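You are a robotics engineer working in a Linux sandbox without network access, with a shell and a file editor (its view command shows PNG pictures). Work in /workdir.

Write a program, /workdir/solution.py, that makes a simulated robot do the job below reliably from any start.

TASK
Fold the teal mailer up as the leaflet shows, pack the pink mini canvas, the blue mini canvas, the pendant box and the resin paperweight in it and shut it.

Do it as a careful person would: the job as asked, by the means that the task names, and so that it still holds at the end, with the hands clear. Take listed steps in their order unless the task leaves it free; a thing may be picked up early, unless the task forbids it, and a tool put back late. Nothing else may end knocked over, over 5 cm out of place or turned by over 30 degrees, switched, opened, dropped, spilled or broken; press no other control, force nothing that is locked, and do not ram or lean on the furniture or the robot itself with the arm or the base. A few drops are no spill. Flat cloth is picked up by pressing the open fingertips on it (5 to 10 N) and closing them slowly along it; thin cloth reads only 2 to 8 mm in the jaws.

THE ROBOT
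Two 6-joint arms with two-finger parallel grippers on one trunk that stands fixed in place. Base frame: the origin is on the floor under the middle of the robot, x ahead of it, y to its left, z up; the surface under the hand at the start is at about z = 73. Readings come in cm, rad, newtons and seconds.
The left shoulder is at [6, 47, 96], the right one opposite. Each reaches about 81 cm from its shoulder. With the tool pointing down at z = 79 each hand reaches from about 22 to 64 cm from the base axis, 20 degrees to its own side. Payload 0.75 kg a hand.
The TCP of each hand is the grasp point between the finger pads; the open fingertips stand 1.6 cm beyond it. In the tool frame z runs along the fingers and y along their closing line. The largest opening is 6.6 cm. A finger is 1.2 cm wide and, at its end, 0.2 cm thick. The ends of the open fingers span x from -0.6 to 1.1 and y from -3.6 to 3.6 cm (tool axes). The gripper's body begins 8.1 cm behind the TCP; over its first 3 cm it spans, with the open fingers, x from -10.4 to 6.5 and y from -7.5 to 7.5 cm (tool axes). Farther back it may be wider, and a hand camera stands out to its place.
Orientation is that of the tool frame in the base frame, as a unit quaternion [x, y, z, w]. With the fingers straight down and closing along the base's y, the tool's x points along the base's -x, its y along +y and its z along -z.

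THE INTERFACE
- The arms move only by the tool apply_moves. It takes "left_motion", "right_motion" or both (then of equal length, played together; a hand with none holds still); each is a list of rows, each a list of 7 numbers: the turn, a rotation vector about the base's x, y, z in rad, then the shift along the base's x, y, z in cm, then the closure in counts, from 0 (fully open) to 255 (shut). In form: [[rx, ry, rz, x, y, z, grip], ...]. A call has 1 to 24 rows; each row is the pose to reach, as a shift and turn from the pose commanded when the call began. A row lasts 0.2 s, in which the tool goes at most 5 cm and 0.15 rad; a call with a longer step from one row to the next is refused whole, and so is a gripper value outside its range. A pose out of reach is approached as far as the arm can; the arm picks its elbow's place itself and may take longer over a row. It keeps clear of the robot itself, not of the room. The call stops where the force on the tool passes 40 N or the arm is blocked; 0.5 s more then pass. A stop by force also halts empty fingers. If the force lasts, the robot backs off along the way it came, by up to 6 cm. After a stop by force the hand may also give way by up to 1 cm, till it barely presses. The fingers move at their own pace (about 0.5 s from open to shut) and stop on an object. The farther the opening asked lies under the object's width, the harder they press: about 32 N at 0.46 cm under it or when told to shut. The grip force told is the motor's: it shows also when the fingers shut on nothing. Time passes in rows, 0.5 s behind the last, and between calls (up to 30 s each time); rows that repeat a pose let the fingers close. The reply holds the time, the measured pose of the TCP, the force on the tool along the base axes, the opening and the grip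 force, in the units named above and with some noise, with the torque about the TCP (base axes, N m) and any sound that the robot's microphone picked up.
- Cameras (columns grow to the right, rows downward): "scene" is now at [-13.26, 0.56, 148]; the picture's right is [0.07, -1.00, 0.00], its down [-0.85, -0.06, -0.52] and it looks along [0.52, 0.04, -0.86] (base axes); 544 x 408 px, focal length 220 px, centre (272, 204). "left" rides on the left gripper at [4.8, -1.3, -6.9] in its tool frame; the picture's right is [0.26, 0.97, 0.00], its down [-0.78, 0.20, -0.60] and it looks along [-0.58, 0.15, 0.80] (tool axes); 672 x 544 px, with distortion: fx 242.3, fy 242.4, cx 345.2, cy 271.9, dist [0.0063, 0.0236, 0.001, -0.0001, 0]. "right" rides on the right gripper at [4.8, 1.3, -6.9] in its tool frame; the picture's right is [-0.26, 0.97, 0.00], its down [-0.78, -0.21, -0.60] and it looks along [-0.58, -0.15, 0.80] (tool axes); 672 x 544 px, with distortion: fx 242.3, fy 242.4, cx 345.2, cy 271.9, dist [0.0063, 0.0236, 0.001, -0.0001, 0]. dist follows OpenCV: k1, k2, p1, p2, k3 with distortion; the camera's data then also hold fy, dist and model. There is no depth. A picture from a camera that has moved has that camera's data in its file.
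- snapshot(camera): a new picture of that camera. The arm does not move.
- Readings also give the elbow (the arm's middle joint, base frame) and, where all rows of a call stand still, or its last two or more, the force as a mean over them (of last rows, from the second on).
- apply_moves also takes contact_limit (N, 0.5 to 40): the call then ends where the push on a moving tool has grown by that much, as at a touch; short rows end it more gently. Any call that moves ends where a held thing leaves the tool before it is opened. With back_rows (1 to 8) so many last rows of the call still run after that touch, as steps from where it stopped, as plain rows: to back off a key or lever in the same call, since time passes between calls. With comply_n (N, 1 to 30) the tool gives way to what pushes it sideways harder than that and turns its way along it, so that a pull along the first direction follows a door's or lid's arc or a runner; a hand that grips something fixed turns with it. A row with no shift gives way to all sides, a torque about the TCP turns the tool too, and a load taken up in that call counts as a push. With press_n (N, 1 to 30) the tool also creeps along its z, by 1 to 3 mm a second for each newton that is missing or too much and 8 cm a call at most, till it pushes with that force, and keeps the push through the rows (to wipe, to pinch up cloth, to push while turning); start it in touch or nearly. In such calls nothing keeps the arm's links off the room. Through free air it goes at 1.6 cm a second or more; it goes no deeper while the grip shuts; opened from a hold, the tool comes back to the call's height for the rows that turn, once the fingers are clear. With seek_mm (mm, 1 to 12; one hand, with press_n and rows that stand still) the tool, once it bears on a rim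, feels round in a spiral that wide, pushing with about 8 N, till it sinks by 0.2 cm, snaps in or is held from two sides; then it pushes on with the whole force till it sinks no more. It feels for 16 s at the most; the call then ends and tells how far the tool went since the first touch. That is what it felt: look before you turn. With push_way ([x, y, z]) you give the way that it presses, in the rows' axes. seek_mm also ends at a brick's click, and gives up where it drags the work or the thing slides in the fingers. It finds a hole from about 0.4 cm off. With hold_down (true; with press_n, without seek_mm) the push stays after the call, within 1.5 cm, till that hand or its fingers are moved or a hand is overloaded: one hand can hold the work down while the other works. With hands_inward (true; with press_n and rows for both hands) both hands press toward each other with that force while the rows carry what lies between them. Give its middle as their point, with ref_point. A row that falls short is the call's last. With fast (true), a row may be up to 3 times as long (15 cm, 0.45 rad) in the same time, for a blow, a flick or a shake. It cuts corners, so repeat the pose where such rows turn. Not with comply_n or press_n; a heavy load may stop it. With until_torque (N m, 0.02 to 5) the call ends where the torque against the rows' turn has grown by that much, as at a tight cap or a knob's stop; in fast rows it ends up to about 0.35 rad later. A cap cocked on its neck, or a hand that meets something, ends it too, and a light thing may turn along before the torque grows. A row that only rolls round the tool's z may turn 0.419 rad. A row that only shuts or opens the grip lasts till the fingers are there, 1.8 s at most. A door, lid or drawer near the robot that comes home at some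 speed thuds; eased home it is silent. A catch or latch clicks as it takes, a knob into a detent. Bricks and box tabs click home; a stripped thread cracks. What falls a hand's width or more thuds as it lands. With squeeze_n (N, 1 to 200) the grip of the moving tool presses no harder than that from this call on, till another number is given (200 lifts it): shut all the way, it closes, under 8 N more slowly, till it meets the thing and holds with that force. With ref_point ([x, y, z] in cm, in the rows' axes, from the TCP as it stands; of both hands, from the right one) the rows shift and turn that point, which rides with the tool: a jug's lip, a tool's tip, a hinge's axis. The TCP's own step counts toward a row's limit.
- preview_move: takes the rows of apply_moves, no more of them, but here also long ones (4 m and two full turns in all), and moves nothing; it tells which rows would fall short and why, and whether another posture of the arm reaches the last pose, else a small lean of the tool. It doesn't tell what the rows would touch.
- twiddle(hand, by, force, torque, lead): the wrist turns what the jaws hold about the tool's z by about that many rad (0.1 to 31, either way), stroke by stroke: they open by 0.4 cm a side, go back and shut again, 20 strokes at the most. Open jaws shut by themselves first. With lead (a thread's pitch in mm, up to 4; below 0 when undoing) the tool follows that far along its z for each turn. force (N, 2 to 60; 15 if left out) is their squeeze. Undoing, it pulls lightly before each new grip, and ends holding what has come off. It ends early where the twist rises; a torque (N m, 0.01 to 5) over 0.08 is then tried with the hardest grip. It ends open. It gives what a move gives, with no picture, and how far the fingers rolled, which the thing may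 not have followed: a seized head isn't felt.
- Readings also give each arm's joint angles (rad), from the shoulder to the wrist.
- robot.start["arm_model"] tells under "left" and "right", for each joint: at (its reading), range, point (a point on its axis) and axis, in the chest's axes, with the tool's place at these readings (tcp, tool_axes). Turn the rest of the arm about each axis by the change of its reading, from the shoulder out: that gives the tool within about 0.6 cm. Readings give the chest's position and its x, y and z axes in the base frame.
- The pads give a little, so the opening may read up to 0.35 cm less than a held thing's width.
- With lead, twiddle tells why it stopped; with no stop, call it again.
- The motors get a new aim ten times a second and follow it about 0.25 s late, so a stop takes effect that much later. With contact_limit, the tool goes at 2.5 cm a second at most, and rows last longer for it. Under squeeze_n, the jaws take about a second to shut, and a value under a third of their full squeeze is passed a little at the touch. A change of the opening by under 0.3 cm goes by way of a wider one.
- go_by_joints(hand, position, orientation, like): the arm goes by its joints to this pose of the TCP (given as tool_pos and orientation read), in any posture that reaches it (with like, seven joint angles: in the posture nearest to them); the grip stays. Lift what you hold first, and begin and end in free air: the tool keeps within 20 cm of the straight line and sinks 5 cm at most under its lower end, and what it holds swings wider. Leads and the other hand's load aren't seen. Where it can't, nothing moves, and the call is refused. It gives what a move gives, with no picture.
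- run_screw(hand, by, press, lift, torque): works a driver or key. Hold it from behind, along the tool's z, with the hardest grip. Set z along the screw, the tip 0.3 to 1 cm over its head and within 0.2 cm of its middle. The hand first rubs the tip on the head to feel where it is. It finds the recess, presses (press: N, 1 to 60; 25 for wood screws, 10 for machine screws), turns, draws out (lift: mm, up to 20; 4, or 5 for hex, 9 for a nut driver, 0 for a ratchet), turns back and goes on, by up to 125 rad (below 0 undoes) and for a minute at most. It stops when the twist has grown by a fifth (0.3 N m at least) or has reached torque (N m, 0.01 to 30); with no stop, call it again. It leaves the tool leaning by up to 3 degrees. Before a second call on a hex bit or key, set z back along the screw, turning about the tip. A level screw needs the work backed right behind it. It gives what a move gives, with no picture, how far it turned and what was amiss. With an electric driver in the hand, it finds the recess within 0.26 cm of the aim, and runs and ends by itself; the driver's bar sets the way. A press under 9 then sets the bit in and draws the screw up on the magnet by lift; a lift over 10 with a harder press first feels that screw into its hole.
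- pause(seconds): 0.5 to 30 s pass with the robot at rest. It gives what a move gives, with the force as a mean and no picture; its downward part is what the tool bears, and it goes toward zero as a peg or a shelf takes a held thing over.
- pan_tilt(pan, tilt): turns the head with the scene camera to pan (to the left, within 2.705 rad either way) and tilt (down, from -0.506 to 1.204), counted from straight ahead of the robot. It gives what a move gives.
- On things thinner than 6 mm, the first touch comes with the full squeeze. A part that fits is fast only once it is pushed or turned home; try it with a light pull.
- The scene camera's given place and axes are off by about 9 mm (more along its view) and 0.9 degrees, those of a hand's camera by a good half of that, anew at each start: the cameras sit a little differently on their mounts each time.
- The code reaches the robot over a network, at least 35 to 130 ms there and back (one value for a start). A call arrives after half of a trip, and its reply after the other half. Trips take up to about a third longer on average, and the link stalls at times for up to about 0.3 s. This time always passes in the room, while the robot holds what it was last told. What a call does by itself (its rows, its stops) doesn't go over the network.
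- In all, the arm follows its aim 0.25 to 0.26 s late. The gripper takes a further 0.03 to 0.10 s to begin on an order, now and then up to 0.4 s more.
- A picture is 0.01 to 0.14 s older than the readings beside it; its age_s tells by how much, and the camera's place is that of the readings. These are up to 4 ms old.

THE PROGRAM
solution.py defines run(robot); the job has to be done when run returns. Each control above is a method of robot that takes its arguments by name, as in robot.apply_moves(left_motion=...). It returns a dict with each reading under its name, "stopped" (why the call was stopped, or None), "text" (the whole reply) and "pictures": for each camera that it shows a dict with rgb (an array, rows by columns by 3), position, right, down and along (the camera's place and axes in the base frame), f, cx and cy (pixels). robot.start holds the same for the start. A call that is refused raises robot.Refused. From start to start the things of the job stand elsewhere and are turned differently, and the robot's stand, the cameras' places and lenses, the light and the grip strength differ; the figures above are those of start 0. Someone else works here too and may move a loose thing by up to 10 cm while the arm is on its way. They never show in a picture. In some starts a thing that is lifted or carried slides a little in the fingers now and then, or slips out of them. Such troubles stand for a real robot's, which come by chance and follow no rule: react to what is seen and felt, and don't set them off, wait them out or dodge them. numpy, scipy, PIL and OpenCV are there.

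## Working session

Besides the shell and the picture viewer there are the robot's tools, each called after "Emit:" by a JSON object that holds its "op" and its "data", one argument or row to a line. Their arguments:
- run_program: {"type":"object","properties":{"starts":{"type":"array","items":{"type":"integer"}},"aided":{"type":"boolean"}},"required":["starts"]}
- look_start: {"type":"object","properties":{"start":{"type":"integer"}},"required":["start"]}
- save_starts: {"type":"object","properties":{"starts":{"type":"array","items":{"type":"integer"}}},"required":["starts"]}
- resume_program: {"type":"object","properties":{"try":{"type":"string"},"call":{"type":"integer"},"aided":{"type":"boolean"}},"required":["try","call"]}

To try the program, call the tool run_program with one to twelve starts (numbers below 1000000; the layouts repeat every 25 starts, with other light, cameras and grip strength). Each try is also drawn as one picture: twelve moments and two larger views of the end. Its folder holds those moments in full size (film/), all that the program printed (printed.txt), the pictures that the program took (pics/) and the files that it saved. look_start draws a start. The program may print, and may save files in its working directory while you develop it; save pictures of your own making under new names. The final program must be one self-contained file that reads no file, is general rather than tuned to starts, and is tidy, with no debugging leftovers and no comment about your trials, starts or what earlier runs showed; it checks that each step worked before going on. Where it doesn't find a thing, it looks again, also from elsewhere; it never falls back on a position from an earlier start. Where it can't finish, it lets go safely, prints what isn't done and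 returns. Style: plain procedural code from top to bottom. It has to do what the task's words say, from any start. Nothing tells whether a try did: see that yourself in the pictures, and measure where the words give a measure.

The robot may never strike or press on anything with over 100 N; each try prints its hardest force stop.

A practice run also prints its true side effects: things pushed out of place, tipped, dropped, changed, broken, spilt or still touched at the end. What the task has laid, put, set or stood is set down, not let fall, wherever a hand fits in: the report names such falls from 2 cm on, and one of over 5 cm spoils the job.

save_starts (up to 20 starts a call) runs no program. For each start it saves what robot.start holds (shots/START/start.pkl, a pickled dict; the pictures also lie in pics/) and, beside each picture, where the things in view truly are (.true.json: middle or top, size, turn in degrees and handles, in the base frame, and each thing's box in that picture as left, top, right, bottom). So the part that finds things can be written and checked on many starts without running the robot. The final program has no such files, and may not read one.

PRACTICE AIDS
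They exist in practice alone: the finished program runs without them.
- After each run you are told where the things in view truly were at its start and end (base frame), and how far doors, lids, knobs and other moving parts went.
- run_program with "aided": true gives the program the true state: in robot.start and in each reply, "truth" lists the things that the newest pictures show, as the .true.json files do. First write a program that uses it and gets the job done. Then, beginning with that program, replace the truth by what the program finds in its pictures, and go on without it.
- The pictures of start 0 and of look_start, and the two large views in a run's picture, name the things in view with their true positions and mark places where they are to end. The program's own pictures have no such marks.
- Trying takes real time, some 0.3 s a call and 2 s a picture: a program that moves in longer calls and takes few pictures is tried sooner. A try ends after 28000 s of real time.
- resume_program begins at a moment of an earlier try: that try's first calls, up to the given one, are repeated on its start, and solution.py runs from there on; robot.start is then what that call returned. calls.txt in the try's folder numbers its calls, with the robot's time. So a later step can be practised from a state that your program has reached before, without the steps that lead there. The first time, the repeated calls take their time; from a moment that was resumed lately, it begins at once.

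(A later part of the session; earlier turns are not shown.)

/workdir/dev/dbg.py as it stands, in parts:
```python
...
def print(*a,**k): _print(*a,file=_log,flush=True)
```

```bash
cd /workdir/dev; cat p_move.py p_look.py
```

```text
# ---------------------------------------------------------------- moving the hands
def counts(opening):
    return int(np.clip(round(255 * (1 - opening / 6.6)), 0, 255))


def note(reply):
    if 'left_tool_pos' in reply:
        S['now'] = reply
    return reply


def read_pose(hand):
    return pose(Rot.from_quat(S['now'][hand + '_orientation']).as_matrix(), S['now'][hand + '_tool_pos'])


def true_pose(hand):
    """The reading, corrected by what the hand's camera has shown."""
    T = read_pose(hand)
    return pose(T[:3, :3] @ S['twist'][hand], T[:3, 3] + S['shift'][hand])


def joints(hand):
    return np.array(S['now'][hand + '_joint angles'])[JOINTS]


def as_read(hand, T):
    """What the readings say when the tool truly is at T."""
    return pose(T[:3, :3] @ S['twist'][hand].T, T[:3, 3] - S['shift'][hand])


def between(T, goal, step, turn):
    g = gap(goal, T)
    n = int(max(np.linalg.norm(g[3:]) / step, np.linalg.norm(g[:3]) / turn)) + 1
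    return [pose(cv2.Rodrigues(g[:3] * i / n)[0] @ T[:3, :3], T[:3, 3] + g[3:] * i / n) for i in range(1, n + 1)]


def rebase(hand):
    """Takes the hand's present miss as an error to be made up, not as a load."""
    S['aim'][hand] = inverse(S['chain'][hand], read_pose(hand), joints(hand))[0]


def commands_through(hand, way, step, turn, led):
    """The poses to command, a row apart, for a way of (pose, grip) points. Each joint may be led by its dead band."""
    chain, q, lead, band = S['chain'][hand], S['aim'][hand], S['lead'][hand], S['band'][hand]
    T = forward(chain, q)[0]
    last = forward(chain, q + lead)[0]
    out = [(last, S['grip'][hand])]
    for goal, grip in way:
        S['grip'][hand] = S['grip'][hand] if grip is None else grip
        for T in between(T, as_read(hand, goal), step, turn):
            ahead = inverse(chain, T, q)[0]
            q, lead = ahead, np.clip(lead + 12 * led * (ahead - q), -band, band)
            out += [(C, S['grip'][hand]) for C in between(out[-1][0], forward(chain, q + lead)[0], 4.8, 0.145)]
    S['aim'][hand], S['lead'][hand] = q, lead
    return out


def play(ways, step=3.5, turn=0.125, touching=False, led=True, **options):
    """Takes one or both hands through their ways. A hand that is touching keeps its aim, so it presses but does not wind up."""
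    plans = {hand: commands_through(hand, way, step, turn, led) for hand, way in ways.items()}
    count = max(len(plan) for plan in plans.values())
    plans = {hand: plan + plan[-1:] * (count - len(plan)) for hand, plan in plans.items()}
    for i in range(0, count - 1, 24):
        motions = {hand + '_motion': [[*map(float, gap(C, plan[i][0])), grip] for C, grip in plan[i + 1:i + 25]] for hand, plan in plans.items()}
        reply = note(S['robot'].apply_moves(**motions, **options))
        if reply['stopped']:
            break
    for hand in plans:
        if reply['stopped']:
            S['lead'][hand] = np.zeros(6)
        if reply['stopped'] or not touching:
            rebase(hand)
    return not reply['stopped']


def move(hand, *goals, grip=None, **options):
    return play({hand: [(goal, grip) for goal in goals]}, **options)


def aim_of(hand):
    T = forward(S['chain'][hand], S['aim'][hand])[0]
    return pose(T[:3, :3] @ S['twist'][hand], T[:3, 3] + S['shift'][hand])


def settle(hand, goal, near=0.2, tries=2):
    """Corrects the hand's pose in free air till it is near the goal."""
    for _ in range(tries):
        g = gap(goal, true_pose(hand))
        if np.linalg.norm(g[3:]) < near and np.linalg.norm(g[:3]) < 0.12 * near:
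            break
        move(hand, goal)
    return np.linalg.norm(gap(goal, true_pose(hand))[3:])


def shifted(T, by):
    return pose(T[:3, :3], T[:3, 3] + by)


def tip_of(finger=0, opening=6.6):
    """A fingertip in the tool frame: finger is -1 or 1 for one of them, 0 for the middle between them."""
    return np.array([0.36, finger * opening / 2, 1.64])


def at(point, turn, tip):
    """The tool's pose that puts the tip at a point, both point and turn being given in the mailer frame."""
    return S['mailer'] @ pose(turn, np.array(point, float) - turn @ tip)


def where(hand, tip):
    """The tip's place in the mailer frame."""
    return (np.linalg.inv(S['mailer']) @ true_pose(hand) @ [*tip, 1])[:3]


def snapshot(camera):
    return note(S['robot'].snapshot(camera=camera))['pictures'][camera]


def begin(robot):
    S.update(robot=robot, now=robot.start, grip={h: 0 for h in HANDS}, twist={h: np.eye(3) for h in HANDS},
             shift={h: np.zeros(3) for h in HANDS}, angles={}, mount={})
    S['chain'] = {h: arm_chain(robot.start['arm_model'][h], np.array(robot.start['chest position'])) for h in HANDS}
    S.update(aim={}, lead={h: np.zeros(6) for h in HANDS}, band={h: np.radians([0.15, 1.15, 0.4, 0.2, 0.35, 0.15]) for h in HANDS})
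    for hand in HANDS:
        rebase(hand)
        S['mount'][hand] = fit_mount(robot.start['pictures'][hand], nominal_mount(hand), robot.start[hand + '_grip_width'])[0]




# ---------------------------------------------------------------- getting about
PARK = {'left': pose(frame(-UP, [0, 1, 0]), [31, 62, 104]), 'right': pose(frame(-UP, [0, 1, 0]), [30, -45, 103])}


def sine(degrees):
    return np.sin(np.radians(degrees))


def cosine(degrees):
    return np.cos(np.radians(degrees))


def wrap(degrees):
    return (degrees + 180) % 360 - 180


def posture(hand, T):
    """Joint angles for a pose, with the elbow up, and by how many cm they miss it."""
    chain, goal = S['chain'][hand], as_read(hand, T)
    wrist = goal[:3, 3] - 20 * goal[:3, 2] - chain['points'][0]
    seed = np.array([-np.arctan2(wrist[1], wrist[0]), 0.2, 1.5, 0, 1.4, 0])
    fits = [inverse(chain, goal, seed + [0, 0, 0, 0, 0, roll]) for roll in (0, -2, 2)]
    return min(fits, key=lambda f: f[1] + 0.05 * abs(f[0][3]))


def strain(hand, poses):
    """How badly the arm would miss a way through these poses; the wrist's roll counts a little."""
    q, worst = posture(hand, poses[0])
    T = as_read(hand, poses[0])
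    for goal in poses:
        for T in between(T, as_read(hand, goal), 8, 0.3):
            q, miss = inverse(S['chain'][hand], T, q)
            worst = max(worst, miss + 0.03 * abs(q[5]) + 0.3 * max(0, abs(q[5]) - 2.85))
    return worst


def raised(T, height):
    return shifted(T, UP * max(0, height - T[2, 3]))


def travel(hand, goal, height, grip=None):
    """Goes up to a height, across by the joints, and down to the goal."""
    up, over = raised(aim_of(hand), height), raised(goal, height)
    chain = S['chain'][hand]
    start, end = inverse(chain, as_read(hand, up), S['aim'][hand])[0], posture(hand, over)[0]
    count = int(np.abs(end - start).max() / 0.11) + 1
    way = [forward(chain, start + (end - start) * i / count)[0] for i in range(1, count + 1)]
    way = [raised(pose(T[:3, :3] @ S['twist'][hand], T[:3, 3] + S['shift'][hand]), height - 1) for T in way]
    return play({hand: [(up, None)] + [(T, grip) for T in way + [goal]]}, step=4.5, turn=0.14)


def park(hand):
    if np.linalg.norm(true_pose(hand)[:3, 3] - PARK[hand][:3, 3]) > 4:
        travel(hand, PARK[hand], 102)


# ---------------------------------------------------------------- keeping track of the mailer
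def look(hand, loose=None, wide=1, mailer_moves=True):
    """Takes a picture with a hand's camera and corrects the creases, the hand's lean and height, and the mailer's pose
    (or, if that is known, all of the hand's pose). Tells whether the mailer was recognised."""
    pic = snapshot(hand)
    guess = np.linalg.inv(S['mailer']) @ true_pose(hand) @ S['mount'][hand]
    cam, angles, matched, total = fit_hand_view(pic, guess, S['angles'], loose or {}, wide)
    S['fit'] = pic, cam, angles, matched, total
    if matched < max(25, 0.35 * total):
        return False
    S['angles'] = angles
    seen, read = cam @ np.linalg.inv(S['mount'][hand]), read_pose(hand)
    if mailer_moves:
        lean = np.cross(seen[2, :3], true_pose(hand)[2, :3])
        S['twist'][hand] = S['twist'][hand] @ cv2.Rodrigues(lean)[0]
        S['shift'][hand] = UP * (TABLE + seen[2, 3] - read[2, 3])
        S['mailer'] = level(true_pose(hand) @ np.linalg.inv(seen))
    else:
        T = S['mailer'] @ seen
        S['twist'][hand], S['shift'][hand] = read[:3, :3].T @ T[:3, :3], T[:3, 3] - read[:3, 3]
    return True


def overview(height=17):
    """A pose from which the left hand's camera sees the mailer."""
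    x, y = S['mailer'][:2, 3]
    return pose(frame(-UP, [0, 1, 0]), [np.clip(x - 5, 30, 48), max(y, 5), TABLE + height])


def find_mailer(loose=None):
    """Finds the mailer afresh: roughly with the head's camera, then with the left hand's."""
    for pan, tilt in ((0.45, 0.95), (0.1, 1.0), (0.75, 0.9)):
        park('left')
        note(S['robot'].pan_tilt(pan=pan, tilt=tilt))
        T = mailer_in_scene(snapshot('scene'), S['angles'])
        if T is None:
            continue
        S['mailer'] = T
        travel('left', overview(27 if S['angles'].get('back', 0) > 20 else 17), 100, grip=0)
        if look('left', loose, 3):
            error = wrap(yaw_of(T) - yaw_of(S['mailer']))
            if abs(error) < 8:
                turn = true_pose('left')[:3, :3]
                S['twist']['left'] = S['twist']['left'] @ turn.T @ turn_about(UP, error) @ turn
                return look('left', loose)
    return False
```

```bash
cd /workdir/dev; cat p_ops.py dbg.py
```

```text
# ---------------------------------------------------------------- sliding and holding the mailer
HUB = (38.5, 39.0)


def pressing(force):
    return {'press_n': force, 'push_way': [0, 0, -1], 'touching': True}


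def press_down(hand, T, force, **options):
    """Sets the fingertips down at a pose and presses."""
    move(hand, shifted(T, UP * 1.2))
    settle(hand, shifted(T, UP * 1.2), 0.15)
    move(hand, shifted(T, UP * 0.1), step=1)
    return move(hand, *[aim_of(hand)] * 5, **pressing(force), **options)


def lift_off(hand, by=5, grip=None, **options):
    move(hand, shifted(aim_of(hand), UP * 1.2), touching=True, grip=grip, **options)
    rebase(hand)
    move(hand, shifted(aim_of(hand), UP * by))


def clear_height():
    """How high the tool must be to pass over the mailer."""
    return TABLE + (28 if S['angles'].get('back', 0) > 15 else 11)


def middle_of(M):
    """The point about which the flat blank turns in the least room, and its yaw."""
    return np.array([*(M @ [0, 5, 0, 1])[:2], yaw_of(M)])


def ride(stops):
    """Mailer poses, a small step apart, through stops of its middle and yaw."""
    way = []
    for a, b in zip(stops, stops[1:]):
        a, b = np.array(a), np.array(b)
        count = int(max(np.linalg.norm(b[:2] - a[:2]) / 2.5, abs(b[2] - a[2]) / 6)) + 1
        way += [flat_pose(*(a + (b - a) * i / count)) @ pose(np.eye(3), [0, -5, 0]) for i in range(1, count + 1)]
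    return way


def see_mailer(loose=None, wide=1):
    return look('left', loose, wide) or look('left', loose, 3) or find_mailer(loose)


def drag(spots, shift, turn):
    """Presses the open fingertips on one of these spots of the flat blank and drags it. The fingers slip, so they go farther than it should."""
    def stroke(spot, s):
        start = middle_of(S['mailer'])
        way = [S['mailer']] + ride([start, start + [*(1.15 * shift), turn]])
        turns = [turn_about(UP, turn * f) @ frame(-UP, [0, s, 0]) for f in np.linspace(-0.3, 0.7, len(way))]
        return [M @ pose(R, [*spot, CARD] - R @ tip_of()) for M, R in zip(way, turns)]

    def cost(choice):
        way = stroke(*choice)
        return strain('left', way[::3] + way[-1:]) + max(0, 33 - min(T[0, 3] for T in way)) + 0.02 * np.linalg.norm(choice[0])

    choice = min([(spot, s) for spot in spots for s in (1, -1)], key=cost)
    before = S['mailer']
    travel('left', shifted(stroke(*choice)[0], UP * 7), TABLE + 9, grip=0)
    if not see_mailer(wide=2) or np.linalg.norm(gap(before, S['mailer']) * [20, 20, 20, 1, 1, 1]) > 3 or true_pose('left')[2, 3] > TABLE + 12:
        return
    way = stroke(*choice)
    press_down('left', way[0], 7)
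    sunk = aim_of('left')[2, 3] - way[0][2, 3]
    move('left', *[shifted(T, UP * sunk) for T in way[1:]], step=2.6, turn=0.14, led=False, **pressing(7))
    show('dragged')
    lift_off('left')
    find_mailer()


def bring_blank():
    """Drags the flat blank to where it can be turned, and turns it till its front wall points roughly along the arm."""
    for _ in range(9):
        x, y, yaw = middle_of(S['mailer'])
        shift = np.array(HUB) - (x, y)
        turn = min((wrap(goal - yaw) for goal in (-22, 183)), key=abs)
        if np.linalg.norm(shift) > (4 if abs(turn) > 22 else 6):
            drag([(0, 0), (0, 8), (0, 16), (7, 0), (-7, 0), (14, 0), (-14, 0), (0, -7)], shift, 0)
        elif abs(turn) > 22:
            drag([(12.2 * a, 5.9 * b) for a in (1, -1) for b in (1, -1)], shift, np.clip(turn, -60, 60))
        else:
            return True
    return False


def anchor(point, force=14):
    """Holds the mailer down at a point of it with the right hand's open fingertips."""
    def stand(pitch, s):
        turn = frame([0.12 * cosine(pitch), cosine(pitch), -sine(pitch)], [s, -0.12 * s, 0])
        return pose(turn, (S['mailer'] @ [*point, 1])[:3] - turn @ tip_of())

    def cost(choice):
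        T = stand(*choice)
        return strain('right', [shifted(T, [0.5, 1.5, 0]), shifted(T, UP * 4)]) + (70 - choice[0]) / 100

    choice = min([(pitch, 1) for pitch in (70, 65, 60, 57, 54, 51, 48, 45)], key=cost)
    travel('right', shifted(stand(*choice), [-1, -3, 7]), TABLE + 14, grip=0)
    look('right', wide=3, mailer_moves=False)
    move('right', shifted(stand(*choice), UP * 3))
    look('right', mailer_moves=False)
    press_down('right', stand(*choice), force, hold_down=True)
    show('anchor %s' % (choice,), 'right')


def let_anchor_go():
    lift_off('right', 3)
    move('right', shifted(aim_of('right'), [-3, -14, 5]))


# ---------------------------------------------------------------- bending flaps
# A hinge is a point on a crease and the way the flat flap points from it, in the mailer frame.
FRONT = (np.array([-2.4, -5.9, 0]), np.array([0, -1.0, 0]))
NOTCH = (np.array([0, -5.9, 0]), FRONT[1])


def rolled(out, s, roll):
    """The tool's turn with the fingers across a crease, leaning inward by roll; the finger s is the outer one."""
    return frame(-UP * cosine(roll) + out * sine(roll), s * (out * cosine(roll) + UP * sine(roll)))


def arc(out, angle):
    return out * cosine(angle) + UP * sine(angle)


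def on_flap(hinge, s, angle, radius=2.9):
    """The tool's pose with the fingers along a flap that stands at this angle, and their tips this far from the crease."""
    return at(hinge[0] + UP * CARD / 2 + radius * arc(hinge[1], angle), rolled(hinge[1], s, angle - 90), tip_of())


def better_way_round(way_of):
    """Which of the hand's two ways round suits a way; way_of gives the poses for each."""
    return min((1, -1), key=lambda s: strain('left', way_of(s)))


def lift_edge(hinge, name, depth):
    """Raises a flat flap: one fingertip presses behind its crease, the other catches its edge, and the hand rolls over.
    Gives the roll up to which the edge was held."""
    crease, out = hinge
    spot = crease - out * min(6.35 - depth, 1.45)
    s = better_way_round(lambda s: [at(spot + UP * 4, rolled(out, s, r), tip_of(-s)) for r in (0, 42, -50)])
    if np.linalg.norm(where('left', tip_of(-s)) - spot) > 9:
        travel('left', at(spot + UP * 6, rolled(out, s, -2.6), tip_of(-s)), clear_height(), grip=0)
    move('left', at(spot + UP * 4, rolled(out, s, -2.6), tip_of(-s)), grip=0)
    if not (look('left', {name: 8}, 2) or look('left', {name: 20}, 3)):
        find_mailer({name: 20})
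        return 0
    move('left', at(spot + UP * 2, rolled(out, s, -2.6), tip_of(-s)))
    held = 0
    if press_down('left', at(spot + UP * 0.2, rolled(out, s, -2.6), tip_of(-s)), 13, led=False):
        move('left', aim_of('left'), aim_of('left'), grip=counts(depth - 0.7), squeeze_n=11, led=False, **pressing(13))
        tip = tip_of(-s, S['now']['left_grip_width'])
        pivot = (np.linalg.inv(S['mailer']) @ aim_of('left') @ [*tip, 1])[:3]
        for roll in (2, 4.5, 7, 10, 14, 19, 26, 34, 42):
            pivot[2] = (np.linalg.inv(S['mailer']) @ aim_of('left') @ [*tip, 1])[2]
            move('left', at(pivot - out * 0.06 * (roll + 2.6), rolled(out, s, roll), tip), turn=0.06, led=False, **pressing(13))
            if S['now']['left_grip_force'] < 3:
                break
            held = roll
    show('rolled %s' % held)
    S['angles'][name] = max(S['angles'].get(name, 0), 0.68 * held - 7)
    lift_off('left', 4, grip=0, squeeze_n=200)
    move('left', at(spot + UP * 7, rolled(out, s, 0), tip_of(-s)))
    return held


def raise_flap(hinge, name, depth):
    """Lifts a flap's edge, a little more with each try, till a finger fits under it."""
    for _ in range(10):
        if lift_edge(hinge, name, depth) >= 26 and see_mailer({name: 14}, 3) and S['angles'][name] > 11:
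            return True
    return False


def take_flap(hinge, name, s):
    """Pinches a raised flap, and gives the angle at which the hand then holds it (None if it does not)."""
    crease, out = hinge
    angle = S['angles'][name]
    if angle < 42:
        outer = tip_of(s)
        travel('left', at(crease + out * 8 + UP * 3, rolled(out, s, -58), outer), clear_height(), grip=0)
        if not look('left', {name: 8}, 2):
            return None
        move('left', at(crease + out * 6.5 + UP * 0.5, rolled(out, s, -58), outer))
        settle('left', at(crease + out * 6.5 + UP * 0.5, rolled(out, s, -58), outer))
        move('left', at(crease + out * 2.6 + UP * 0.5, rolled(out, s, -58), outer), step=1.5)
        play({'left': [(at(crease + out * (2.6 - 0.3 * f) + UP * (0.5 + 2 * f), rolled(out, s, -58 + 13 * f), tip_of(s, 6.6 * (1 - f))), int(255 * f))
                       for f in np.linspace(0.1, 1, 8)]}, touching=True, squeeze_n=200)
        angle = 45
    else:
        angle = max(angle, 52)
        travel('left', on_flap(hinge, s, angle, 8.5), clear_height(), grip=counts(4.0))
        if not look('left', {name: 8}, 2):
            return None
        angle = max(S['angles'][name], 52)
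        move('left', on_flap(hinge, s, angle, 7), on_flap(hinge, s, angle))
        settle('left', on_flap(hinge, s, angle))
    move('left', *[on_flap(hinge, s, angle)] * 3, grip=255, squeeze_n=200, touching=True)
    S['angles'][name] = angle
    show('taken')
    return angle


def bend(hinge, name, s, to):
    angle = S['angles'][name]
    S['angles'][name] = to
    return move('left', *[on_flap(hinge, s, a) for a in np.linspace(angle, to, int(abs(to - angle) / 8) + 2)[1:]], touching=True, turn=0.09)


def leave_flap(hinge, name, s, rest):
    """Eases the held flap back to where it will rest, and lets go."""
    bend(hinge, name, s, max(rest, 55))
    move('left', aim_of('left'), aim_of('left'), grip=counts(4.0), touching=True)
    rebase('left')
    move('left', on_flap(hinge, s, max(rest, 55), 9))
    S['angles'][name] = rest


def carry_way(goal, by):
    start, end = middle_of(S['mailer']), middle_of(goal)
    end[2] = start[2] + by
    return ride([start, *([(*HUB, start[2]), (*HUB, end[2])] if abs(by) > 12 else []), end])


def slide_way(start, goal, by):
    """The mailer's poses on its way from one pose to another, turning by so many degrees."""
    a, b = middle_of(start), middle_of(goal)
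    b[2] = a[2] + by
    return ride([a, *([(*HUB, a[2]), (*HUB, b[2])] if abs(by) > 40 and S['angles'].get('back', 0) < 40 else []), b])


def curled(s, lid, floor, hand, radius=2.9, lean=0, sunk=0.0):
    """The hand on the front wall, for these slopes of the lid, the floor and the hand, with the tuck's edge on the table.
    With a radius below zero the fingertips are on the floor panel. A lean lifts the hand's camera off the card's edge."""
    out = FRONT[1]
    crease = FRONT[0] + [0, 34.15, CARD / 2 - sunk] + 22.35 * arc(out, lid) + 11.8 * arc(out, floor)
    return at(crease + radius * arc(out, hand if radius > 0 else floor), rolled(out, s, hand - 90) @ turn_about([0, 1, 0], lean), tip_of())


def slide_fingers(poses):
    """Opens the jaws a little, slides them along the card and shuts them again."""
    move('left', aim_of('left'), aim_of('left'), grip=counts(1.8), touching=True)
    move('left', *poses[:-1], step=1.2, turn=0.08, touching=True)
    move('left', *[poses[-1]] * 3, grip=255, touching=True)


def crease_walls():
    """Stands the blank up by its front wall, takes hold of the floor and folds it over the back crease. Then bends the front wall far over."""
    start = S['mailer']
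    goal = min(flat_pose(38, 36, 0), flat_pose(38, 50, 180), key=lambda M: abs(wrap(yaw_of(M) - yaw_of(start))))
    turn = wrap(yaw_of(goal) - yaw_of(start))
    s = 1 if rolled(FRONT[1], 1, 0)[:, 0] @ goal[0, :3] < 0 else -1

    def deep(lid, floor, hand=0, sunk=0.0):
        return curled(s, lid, floor, floor + hand, -2.5, 22, sunk)

    if take_flap(FRONT, 'front', s) is None:
        return False
    grasp = np.linalg.inv(start) @ on_flap(FRONT, s, 52)
    move('left', *[M @ grasp for M in slide_way(start, goal, turn)], touching=True)
    S['mailer'] = goal
    snapshot('scene'); show('there')
    move('left', *[curled(s, a, a, max(48, a + 15)) for a in (0, 10, 20, 30, 40, 50, 60, 70, 80, 86)], touching=True)
    show('stood')
    slide_fingers([curled(s, 86, 86, 100, 0.5, 22), deep(86, 86, 10), deep(86, 86, 4)])
    snapshot('left'); snapshot('scene'); show('deep')
    move('left', *[deep(a, a) for a in (80, 70, 60, 50, 40, 30, 20)], touching=True)
    show('laid')
    move('left', deep(5, 25), *[deep(0, a, 0, 0.2) for a in range(33, 54, 10)], touching=True, step=2.5)
    snapshot('scene'); show('53')
    move('left', *[deep(0, a, 0, 0.2) for a in range(63, 94, 10)], touching=True, step=2.5)
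    snapshot('scene'); show('93')
    move('left', *[deep(0, a, 0, 0.2) for a in range(103, 154, 10)], touching=True, step=2.5)
    snapshot('scene'); show('153')
    move('left', *[deep(0, a) for a in range(143, 80, -10)], touching=True, step=2.5)
    show('83')
    slide_fingers([deep(0, 80, 10), curled(s, 0, 80, 95, 0.5, 22), curled(s, 0, 80, 95), curled(s, 0, 80, 95)])
    snapshot('scene'); show('shallow')
    checkpoint('shallow')
    move('left', *[curled(s, 0, a, max(55, a + 12)) for a in range(70, -1, -10)], touching=True, step=2.5)
    snapshot('scene'); show('down')
    S['angles'].update(front=55, back=78)
    bend(FRONT, 'front', s, 143)
    show('front')
    leave_flap(FRONT, 'front', s, 72)
import pickle,time,os
np.set_printoptions(precision=2,suppress=True,linewidth=200)
TR={}
_note=note
def note(r):
    for e in r.get('truth',[]): TR[e['name']]=e
    if 'truth' in r: S['truth']=r['truth']
    if r.get('stopped'): print('  STOP',str(r['stopped'])[:110])
    return _note(r)
SHORT={'front wall':'front','back wall':'back','lid':'lid','tuck flap':'tuck'}
for _s,_S in (('left','L'),('right','R')):
    for _a,_b in (('front ear','fear'),('back ear','bear'),('outer wall','outer'),('wall top','top'),('inner wall','inner'),('lid wing','wing')): SHORT[_s+' '+_a]=_b+_S
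def tangles(cur=True):
    return {SHORT[e['name'][12:]]:e['now'] for e in (S.get('truth',[]) if cur else TR.values()) if 'now' in e}
def fmt(d,lim=1.5): return ' '.join(f"{n}={a:.0f}" for n,a in sorted(d.items()) if abs(a)>=lim)
def angs():
    m=TR.get('teal mailer'); s='' if m is None else f"{m['centre']} y{m['yaw']:.0f} t{m['tilt']:.0f} "
    return s+fmt(tangles())
def extra(r):
    return [l[:90] for l in r['text'].split('\n') if not any(l.startswith(k) for k in ('t:','left_','right_','chest','head','left joints','right joints','stops so'))]
def show(tag,h='left',tip=None):
    r=S['now']; tip=tip_of() if tip is None else tip
    print(f"{NC[0]} {tag} {h[0]} {where(h,tip).round(1)} F{np.array(r[h+'_ft_force']).round(0)} w{r[h+'_grip_width']:.1f} | {angs()}",*extra(r))
def true_mailer():
    m=TR['teal mailer']; S['mailer']=flat_pose(*m['centre'][:2],m['yaw'])
_look=look; NL=[0]
def look(hand,*a,**k):
    t=time.process_time(); M0=S['mailer']; A0=dict(S['angles']); g0=np.linalg.inv(M0)@true_pose(hand)@S['mount'][hand]
    ok=_look(hand,*a,**k); pic,cam,ang,n,tot=S['fit']; M=S['mailer']; m=TR.get('teal mailer'); ta=tangles()
    e='' if m is None else f"err {M[:2,3]-m['centre'][:2]} {wrap(yaw_of(M)-m['yaw']):.1f}"
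    d=' '.join(f"{q}={v:.0f}"+(f"({ta[q]:.0f})" if q in ta else '') for q,v in ang.items() if q in ((a[0] if a else k.get('loose')) or {}))
    print(f"{NC[0]} look{NL[0]} {hand[0]} {'ok' if ok else 'FAIL'} {n}/{tot} {e} {d} {time.process_time()-t:.1f}s")
    pickle.dump(dict(pic={q:v for q,v in pic.items() if q not in('white','teal','light','is_teal','grid')},guess=g0,before=A0,cam=cam,angles=ang,args=(a,k),truth=tangles(False),hand=hand,ok=ok),open(f'look{NL[0]:03d}.pkl','wb')); NL[0]+=1
    return ok
NC=[0]
class Spy:
    def __init__(s,r): s.r=r; s.start=r.start; s.Refused=r.Refused
    def __getattr__(s,n):
        def f(**k):
            NC[0]+=1; return getattr(s.r,n)(**k)
        return f
def checkpoint(name):
    print('CHECKPOINT',name,NC[0],'t',S['now']['t'])
    pickle.dump(({k:v for k,v in S.items() if k not in('robot','now','fit')},NC[0],TR),open(f'cp_{name}.pkl','wb'))
def restore(robot,path):
    st,NC[0],tr=pickle.load(open(path,'rb')); S.update(st); TR.update(tr); S['robot']=Spy(robot); note(robot.start)
_print=print; _log=open('log.txt','a')
def print(*a,**k): _print(*a,file=_log,flush=True)
```

```bash
cd /workdir/dev; cat off.py t11.py f3.py p_arm.py p_see.py; cat mk.sh last.sh
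```

```text
import pickle
for f in 'p_head p_model p_see p_finger p_arm p_move p_look p_ops'.split(): exec(open(f'/workdir/dev/{f}.py').read())
np.set_printoptions(precision=2,suppress=True,linewidth=200)
def cp(path):
    st,_,tr=pickle.load(open('/workdir/runs/'+path+'.pkl','rb')); S.update(st); return tr
def _box(x,y,z,d=0.9):
    g=np.array(np.meshgrid(*[np.linspace(a,b,int((b-a)/d)+2) for a,b in (x,y,z)],indexing='ij')).reshape(3,-1).T
    lo,hi=g.min(0),g.max(0); return g[((g==lo)|(g==hi)).any(1)]
PARTS={'rail':_box((-2,2.3),(-7.5,7.5),(-11.7,-8.1)),'cube':_box((4,6.5),(-2.3,2.3),(-10,-7)),'wrist':_box((-2.5,2.5),(-2.5,2.5),(-24,-11.7)),
 'box':_box((-2.2,2.2),(-2.3,2.3),(-1.6,1.6))@turn_about([0,1,0],-30).T+[-8.5,0,-10.9]}
def finger_points(w,s):
    P=[]
    for t in np.arange(0,9.7,0.5):
        x0,x1=max(-0.2-0.03*t-0.3*max(0,t-3),-1.8),min(0.85+0.21*t,1.9); y1=min(0.2+0.416*t,3.1)
        P+=[(x,s*(w/2+y),1.64-t) for x in np.linspace(x0,x1,4) for y in np.linspace(0,y1,4)]
    return np.array(P)
FAR=[cv2.distanceTransform((CHART!=k).astype(np.uint8),cv2.DIST_L2,5)/20 for k in range(len(NAMES))]
def clearance(T,angles,w=0.3,skip=(),skip_fingers=()):
    """T: tool pose in the mailer frame -> sorted list of (gap, part, panel)"""
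    out=[]; sh=fold(angles)
    for part,P in {**PARTS,'f+':finger_points(w,1),'f-':finger_points(w,-1)}.items():
        Q=P@T[:3,:3].T+T[:3,3]; out.append((round(Q[:,2].min(),1),part,'table'))
        for k,n in enumerate(NAMES):
            if n in skip or (part[0]=='f' and n in skip_fingers): continue
            L=(Q-sh[1][k])@sh[0][k]; c=np.clip((L[:,0]+24)*20,0,959).astype(int); r=np.clip((L[:,1]+14)*20,0,899).astype(int)
            out.append((round(max(0,np.hypot(FAR[k][r,c],L[:,2]).min()-0.14),1),part,n))
    return sorted(out)
def rel(T): return np.linalg.inv(S['mailer'])@T
def worst(lst,n=3): return ' '.join(f'{g:.1f}:{p}/{q}' for g,p,q in lst[:n])
HANDPTS=np.vstack(list(PARTS.values()))[::7]
def trouble(hand,poses,detail=False):
    q,w=posture(hand,poses[0]); T=as_read(hand,poses[0]); lo,hi=S['chain'][hand]['range'].T; qs=[]; bad=w
    for goal in poses:
        for T in between(T,as_read(hand,goal),8,0.3):
            q1,miss=inverse(S['chain'][hand],T,q); jump=np.abs(q1-q).max(); q=q1; qs.append(q)
            P=HANDPTS@T[:3,:3].T+T[:3,3]; wr=T[:3,3]-20*T[:3,2]; d=np.linalg.norm(wr-S['chain'][hand]['points'][1])
            low=P[P[:,2]<90]
            bad=max(bad,miss+3*max(0,0.15-np.minimum(q-lo,hi-q).min())+(0.3*max(0,22-low[:,0].min()) if len(low) else 0)+0.2*max(0,24-d)+0.3*max(0,d-58)+max(0,jump-0.6)+0.05*abs(q[3]))
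            if bad>3 and not detail: return bad
    return (bad,np.degrees(np.array(qs))) if detail else bad
def footprint(M,angles):
    P=rim_points(fold(angles),np.array([0,0,50.]),RIM)[0]@M[:3,:3].T+M[:3,3]; return P.min(0),P.max(0)
exec(open('off.py').read())
import multiprocessing as mp
cp('029_start14/cp_lifted')
def on_ear(name,angles,s,slant,back=0.0,r=2.2,u=3.0):
    turns,shifts=fold(angles); k=NAMES.index(name); sx=1 if name[-1]=='R' else -1; sy=1 if name[0]=='b' else -1
    d=np.array([sx*sine(slant),sy*cosine(slant),0])
    return at(turns[k]@(np.array([sx*(9.5+r),sy*(5.9+u),0])+back*d)+shifts[k],turns[k]@frame(-d,s*UP),tip_of())
def job(a):
    x,y,yaw=a; M=flat_pose(x,y,yaw); S['mailer']=M
    lo,hi=footprint(M,{'front':72})
    if hi[0]>61.5 or lo[1]<14 or hi[1]>72: return None
    out={}
    for side,sx in (('R',1),('L',-1)):
        n='bear'+side; hinge=(np.array([sx*9.5,8.6,0]),np.array([sx,0,0.]))
        out['take'+side]=min(trouble('left',[on_flap(hinge,s,a) for a in (32,90,95)]) for s in (1,-1))
        out['raise'+side]=min(trouble('left',[on_ear(n,{'back':52*0,n:52},s,50,6)]+[on_ear(n,{'back':t,n:e},s,50) for t,e in ((0,52),(45,25),(90,0),(138,-10),(55,0),(55,70),(55,135))]) for s in (1,-1))
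        out['b'+side]=min(trouble('left',[on_ear(n,{'back':62},s,50,6)]+[on_ear(n,{'back':t,n:e},s,50) for t,e in ((55,0),(55,70),(55,135))]) for s in (1,-1))
        n='fear'+side
        out['f'+side]=min(trouble('left',[on_ear(n,{'front':72},s,sl,6)]+[on_ear(n,{'front':t,n:e},s,sl) for t,e in ((58,0),(58,70),(58,138))]) for s in (1,-1) for sl in (0,40))
    return a,out
if __name__=='__main__':
    G=[(x,y,yaw) for x in (35,39,43,47) for y in (36,42,48) for yaw in range(-180,180,20)]
    R=[r for r in mp.Pool().map(job,G) if r]
    def tot(o): return max(min(max(o['takeR'],o['raiseR'],o['bL']),max(o['takeL'],o['raiseL'],o['bR'])),o['fR'],o['fL'])
    for a,o in sorted(R,key=lambda r:tot(r[1]))[:12]: print(a,' '.join(f'{k}={v:.1f}' for k,v in o.items()))
    print()
    for a,o in sorted(R,key=lambda r:min(max(r[1]['takeR'],r[1]['raiseR']),max(r[1]['takeL'],r[1]['raiseL'])))[:25]: print(a,' '.join(f'{k}={v:.1f}' for k,v in o.items()))
def run(robot):
    begin(Spy(robot)); note(robot.start)
    print(find_mailer()); print(bring_blank()); checkpoint('brought')
    if not raise_flap(NOTCH,'front',4.9): return
    checkpoint('lifted')
    for _ in range(2):
        carry(flat_pose(40.2,42.5,180)); g=gap(flat_pose(40.2,42.5,180),S['mailer'])
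        if np.linalg.norm(g[3:])<1 and abs(g[2])<0.07: break
    checkpoint('carried')
    swing_back_wall(); checkpoint('swung'); park('left'); snapshot('scene'); show('end')
# ---------------------------------------------------------------- the arm's geometry
JOINTS = [0, 1, 3, 4, 5, 6]


def arm_chain(model, chest):
    """Joint readings, points, axes and limits, and the tool's pose at these readings, in the base frame."""
    u, _, vt = np.linalg.svd(np.array(model['tool_axes'], float).T)
    axes = np.array(model['axis'], float)[JOINTS]
    return {'at': np.array(model['at'])[JOINTS], 'points': np.array(model['point'])[JOINTS] + chest,
            'axes': axes / np.linalg.norm(axes, axis=1)[:, None], 'range': np.array(model['range'])[JOINTS],
            'tool': pose(u @ vt, np.array(model['tcp']) + chest)}


def forward(chain, q):
    """The tool's pose at the joint angles q, and the joints' axes and points."""
    T, axes, points = np.eye(4), [], []
    for axis, point, angle in zip(chain['axes'], chain['points'], q - chain['at']):
        axes.append(T[:3, :3] @ axis)
        points.append(T[:3, :3] @ point + T[:3, 3])
        turn = cv2.Rodrigues(axis * angle)[0]
        T = T @ pose(turn, point - turn @ point)
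    return T @ chain['tool'], np.array(axes), np.array(points)


def jacobian(T, axes, points):
    return np.r_[axes.T, np.cross(axes, T[:3, 3] - points).T]


def gap(goal, T):
    """The turn and the shift that take T to the goal."""
    return np.r_[Rot.from_matrix(goal[:3, :3] @ T[:3, :3].T).as_rotvec(), goal[:3, 3] - T[:3, 3]]


def inverse(chain, goal, q):
    """Joint angles near q for a pose, and by how many cm they miss it."""
    weight = np.array([20, 20, 20, 1, 1, 1.0])
    for _ in range(40):
        T, axes, points = forward(chain, q)
        e, J = gap(goal, T) * weight, jacobian(T, axes, points) * weight[:, None]
        if np.linalg.norm(e) < 2e-3:
            break
        dq = np.linalg.solve(J.T @ J + 0.3 * np.eye(6), J.T @ e)
        q = np.clip(q + dq / max(1, np.abs(dq).max() / 0.3), chain['range'][:, 0], chain['range'][:, 1])
    return q, np.linalg.norm(e)


# ---------------------------------------------------------------- finding the mailer
def silhouette_miss(pic, cam, angles):
    """How many of a grid of pixels gainsay this shape of the mailer."""
    if 'grid' not in channels(pic):
        h, w = pic['teal'].shape
        step = 2 if w < 600 else 6
        v, u = np.mgrid[2:h:step, 2:w:step].reshape(2, -1)
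        pale = (pic['light'] > 0.4) & ~pic['is_teal']
        pic['grid'] = rays_of(pic, np.eye(4), np.c_[u, v].astype(float)), pic['is_teal'][v, u], pale[v, u]
    rays, teal, pale = pic['grid']
    hit = cast(fold(angles), cam[:3, 3], rays @ cam[:3, :3].T) >= 0
    return int(np.sum(hit & pale) + np.sum(~hit & teal))


def search_mailer(pic, angles, xs, ys, yaws):
    """The poses on a grid at which the mailer covers most teal in a picture of the scene camera, best first."""
    cam, shape = camera_of(channels(pic)), fold(angles)
    score = cv2.GaussianBlur(pic['is_teal'] - 1.0 * ((pic['light'] > 0.4) & ~pic['is_teal']), (0, 0), 1.2).astype(np.float32)
    row, col = np.mgrid[8:900:32, 12:960:32].reshape(2, -1)
    k = CHART[row, col]
    flat = np.c_[col / 20 - 24, row / 20 - 14, 0 * row][k >= 0]
    points = np.einsum('ijk,ik->ij', shape[0][k[k >= 0]], flat) + shape[1][k[k >= 0]]
    places = np.array([(x, y, TABLE) for x in xs for y in ys])
    found = []
    for yaw in yaws:
        total = sample(score, project(pic, cam, places[:, None] + points @ turn_about(UP, yaw).T)).mean(1)
        found.append((total.max(), flat_pose(*places[total.argmax(), :2], yaw)))
    return [T for _, T in sorted(found, key=lambda f: -f[0])]


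def level(T):
    return flat_pose(T[0, 3], T[1, 3], yaw_of(T))


def mailer_in_scene(pic, angles, near=None):
    """The mailer's pose in a picture of the scene camera, or None."""
    if near is None:
        grid = np.arange(20, 64, 1.5), np.arange(-14, 60, 1.5), np.arange(-180, 180, 6)
    else:
        span = np.arange(-15, 15.1, 1.25)
        grid = near[0, 3] + span, near[1, 3] + span, yaw_of(near) + np.arange(-60, 61, 6)
    fits = []
    for T in search_mailer(pic, angles, *grid)[:4]:
        cam, _, matched, total = fit_view(pic, np.linalg.inv(T) @ camera_of(pic), angles, {}, [0.004, 0.004, 0.1, 2, 2, 0.6], (6, 4, 3, 3))
        fits.append((matched, total, level(camera_of(pic) @ np.linalg.inv(cam))))
    matched, total, T = max(fits, key=lambda f: f[0])
    return T if matched > 0.3 * total and matched > 40 else None


def fit_hand_view(pic, cam, angles, loose, wide):
    """Fits the mailer to a hand camera's picture, and tries other angles for the loose creases."""
    slack = [0.02 * wide, 0.02 * wide, 0.05 * wide, 1.2 * wide, 1.2 * wide, 0.5 * wide]
    reaches = (40, 28, 18, 12, 8, 5, 3, 3) if wide > 1 else (20, 12, 8, 5, 3, 3)
    best = fit_view(pic, cam, angles, {n: min(d, 8) for n, d in loose.items()}, slack, reaches)
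    tried = {**dict.fromkeys(loose, 0.0), **best[1]}
    for name, doubt in loose.items():
        if doubt > 8:
            options = [a for a in angles.get(name, 0.0) + np.arange(-doubt, doubt + 1, 6.0) if a > -6] + [tried[name]]
            tried[name] = min(options, key=lambda a: silhouette_miss(pic, best[0], {**tried, name: a}))
    if any(tried[name] != best[1].get(name) for name in loose):
        other = fit_view(pic, best[0], tried, {n: min(d, 8) for n, d in loose.items()}, slack, reaches[-5:])
        best = min(best, other, key=lambda f: silhouette_miss(pic, f[0], f[1]))
    return best
#!/bin/bash
cd /workdir/dev; cat p_head.py p_model.py p_see.py p_finger.py p_arm.py p_move.py p_look.py p_ops.py dbg.py "$@" > ../solution.py; python3 -m py_compile ../solution.py; date
#!/bin/bash
# last.sh [grep -v pattern] : logs of the newest run
cd /workdir; date; n=$(ls -d runs/* | tail -1 | sed 's/_.*//'); for d in ${n}_*; do echo "== $d"; grep -v -E "${1:-^$}" $d/log.txt | cut -c1-${2:-230}; done
```

```bash
cd /workdir/dev
cat > t12.py <<'E'
exec(open('t11.py').read().split("if __name__")[0])
G=[(x,y,yaw) for x in (45,47,49) for y in (38,42,46) for yaw in (70,80,90,100,110)]
for r in mp.Pool().map(job,G):
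    if r: print(r[0],' '.join(f'{k}={v:.1f}' for k,v in r[1].items()))
E
time python3 t12.py
```

```text
(45, 38, 70) takeR=0.0 raiseR=0.3 bR=0.0 fR=5.2 takeL=0.0 raiseL=3.8 bL=2.1 fL=2.2
(45, 38, 80) takeR=0.0 raiseR=0.1 bR=0.0 fR=0.7 takeL=0.0 raiseL=2.8 bL=0.9 fL=3.3
(45, 38, 90) takeR=0.0 raiseR=2.1 bR=0.1 fR=0.0 takeL=0.0 raiseL=1.6 bL=0.0 fL=5.9
(45, 38, 100) takeR=0.1 raiseR=4.4 bR=0.4 fR=0.0 takeL=0.1 raiseL=6.0 bL=0.0 fL=12.5
(45, 38, 110) takeR=0.1 raiseR=6.7 bR=2.1 fR=0.0 takeL=1.9 raiseL=5.5 bL=0.3 fL=14.1
(45, 42, 70) takeR=0.0 raiseR=0.9 bR=0.0 fR=4.4 takeL=0.0 raiseL=4.6 bL=2.1 fL=0.2
(45, 42, 80) takeR=0.0 raiseR=0.1 bR=0.0 fR=0.7 takeL=0.0 raiseL=2.9 bL=0.9 fL=2.0
(45, 42, 90) takeR=0.0 raiseR=1.5 bR=0.1 fR=0.1 takeL=0.0 raiseL=1.6 bL=0.0 fL=4.3
(45, 42, 100) takeR=0.0 raiseR=3.8 bR=0.4 fR=0.0 takeL=0.0 raiseL=0.9 bL=0.0 fL=6.6
(45, 42, 110) takeR=0.1 raiseR=5.9 bR=1.6 fR=0.0 takeL=0.2 raiseL=5.5 bL=0.0 fL=6.7
(45, 46, 70) takeR=0.0 raiseR=5.0 bR=0.1 fR=5.0 takeL=0.0 raiseL=5.3 bL=2.1 fL=0.0
(45, 46, 80) takeR=0.0 raiseR=0.3 bR=0.0 fR=0.9 takeL=0.0 raiseL=3.1 bL=0.9 fL=0.4
(45, 46, 90) takeR=0.0 raiseR=1.2 bR=0.0 fR=0.3 takeL=0.0 raiseL=1.6 bL=0.0 fL=3.4
(45, 46, 100) takeR=0.0 raiseR=3.1 bR=0.4 fR=0.0 takeL=0.0 raiseL=0.2 bL=0.0 fL=5.9
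(45, 46, 110) takeR=0.1 raiseR=5.2 bR=1.6 fR=0.0 takeL=0.0 raiseL=3.8 bL=0.0 fL=6.2
(47, 38, 70) takeR=0.0 raiseR=2.6 bR=0.0 fR=10.3 takeL=0.0 raiseL=3.2 bL=1.5 fL=4.6
(47, 38, 80) takeR=0.0 raiseR=0.1 bR=0.0 fR=7.8 takeL=0.0 raiseL=2.2 bL=0.3 fL=6.4
(47, 38, 90) takeR=0.0 raiseR=1.2 bR=0.1 fR=0.8 takeL=0.0 raiseL=3.4 bL=0.0 fL=7.7
(47, 38, 100) takeR=0.0 raiseR=3.5 bR=0.1 fR=0.0 takeL=0.2 raiseL=4.2 bL=0.0 fL=12.3
(47, 38, 110) takeR=0.1 raiseR=5.5 bR=1.2 fR=0.0 takeL=6.3 raiseL=6.5 bL=0.7 fL=4.2
(47, 42, 70) takeR=0.0 raiseR=6.1 bR=0.0 fR=5.1 takeL=0.0 raiseL=3.9 bL=1.5 fL=3.0
(47, 42, 80) takeR=0.0 raiseR=0.3 bR=0.0 fR=9.7 takeL=0.0 raiseL=2.3 bL=0.3 fL=4.3
(47, 42, 90) takeR=0.0 raiseR=0.6 bR=0.1 fR=1.5 takeL=0.0 raiseL=1.0 bL=0.0 fL=9.8
(47, 42, 100) takeR=0.0 raiseR=3.0 bR=0.1 fR=0.1 takeL=0.0 raiseL=6.1 bL=0.0 fL=3.9
(47, 42, 110) takeR=0.1 raiseR=5.0 bR=1.0 fR=0.0 takeL=0.4 raiseL=6.4 bL=0.0 fL=3.3
(47, 46, 70) takeR=0.0 raiseR=6.3 bR=0.1 fR=12.6 takeL=0.0 raiseL=4.6 bL=1.5 fL=0.3
(47, 46, 80) takeR=0.0 raiseR=1.3 bR=0.0 fR=6.7 takeL=0.0 raiseL=2.4 bL=0.3 fL=5.0
(47, 46, 90) takeR=0.0 raiseR=0.6 bR=0.0 fR=4.1 takeL=0.0 raiseL=1.0 bL=0.1 fL=7.1
(47, 46, 100) takeR=0.0 raiseR=2.3 bR=0.1 fR=0.4 takeL=0.0 raiseL=0.4 bL=0.0 fL=11.8
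(47, 46, 110) takeR=0.0 raiseR=4.4 bR=1.0 fR=0.0 takeL=0.1 raiseL=6.5 bL=0.0 fL=4.0
(49, 38, 70) takeR=0.0 raiseR=7.6 bR=0.0 fR=5.2 takeL=0.0 raiseL=2.6 bL=0.9 fL=6.5
(49, 38, 80) takeR=0.0 raiseR=0.4 bR=0.1 fR=7.5 takeL=0.0 raiseL=1.6 bL=0.1 fL=6.1
(49, 38, 90) takeR=0.0 raiseR=0.5 bR=0.1 fR=5.9 takeL=0.0 raiseL=8.1 bL=0.0 fL=3.6
(49, 38, 100) takeR=0.1 raiseR=2.7 bR=0.1 fR=0.3 takeL=0.4 raiseL=7.8 bL=0.0 fL=5.6
(49, 38, 110) takeR=0.1 raiseR=4.4 bR=0.4 fR=0.0 takeL=9.4 raiseL=6.8 bL=5.6 fL=5.4
(49, 42, 70) takeR=0.0 raiseR=7.4 bR=0.0 fR=5.5 takeL=0.0 raiseL=3.1 bL=0.9 fL=5.8
(49, 42, 80) takeR=0.0 raiseR=1.6 bR=0.0 fR=5.2 takeL=0.0 raiseL=1.7 bL=0.1 fL=4.4
(49, 42, 90) takeR=0.0 raiseR=0.1 bR=0.1 fR=4.2 takeL=0.0 raiseL=0.9 bL=0.0 fL=5.1
(49, 42, 100) takeR=0.0 raiseR=2.1 bR=0.1 fR=1.8 takeL=0.1 raiseL=7.7 bL=0.0 fL=6.0
(49, 42, 110) takeR=0.1 raiseR=4.1 bR=0.4 fR=0.0 takeL=2.9 raiseL=4.7 bL=0.2 fL=4.5
(49, 46, 70) takeR=0.2 raiseR=7.2 bR=0.0 fR=5.9 takeL=0.0 raiseL=3.8 bL=0.9 fL=3.4
(49, 46, 80) takeR=0.0 raiseR=6.4 bR=0.0 fR=3.1 takeL=0.0 raiseL=1.7 bL=0.1 fL=8.3
(49, 46, 90) takeR=0.0 raiseR=0.3 bR=0.0 fR=9.8 takeL=0.0 raiseL=0.4 bL=0.1 fL=3.8
(49, 46, 100) takeR=0.0 raiseR=1.5 bR=0.1 fR=6.5 takeL=0.0 raiseL=5.2 bL=0.0 fL=3.5
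(49, 46, 110) takeR=0.0 raiseR=3.6 bR=0.4 fR=0.2 takeL=0.3 raiseL=6.4 bL=0.0 fL=5.5
real	0m19.110s
user	0m24.616s
sys	0m0.236s
```

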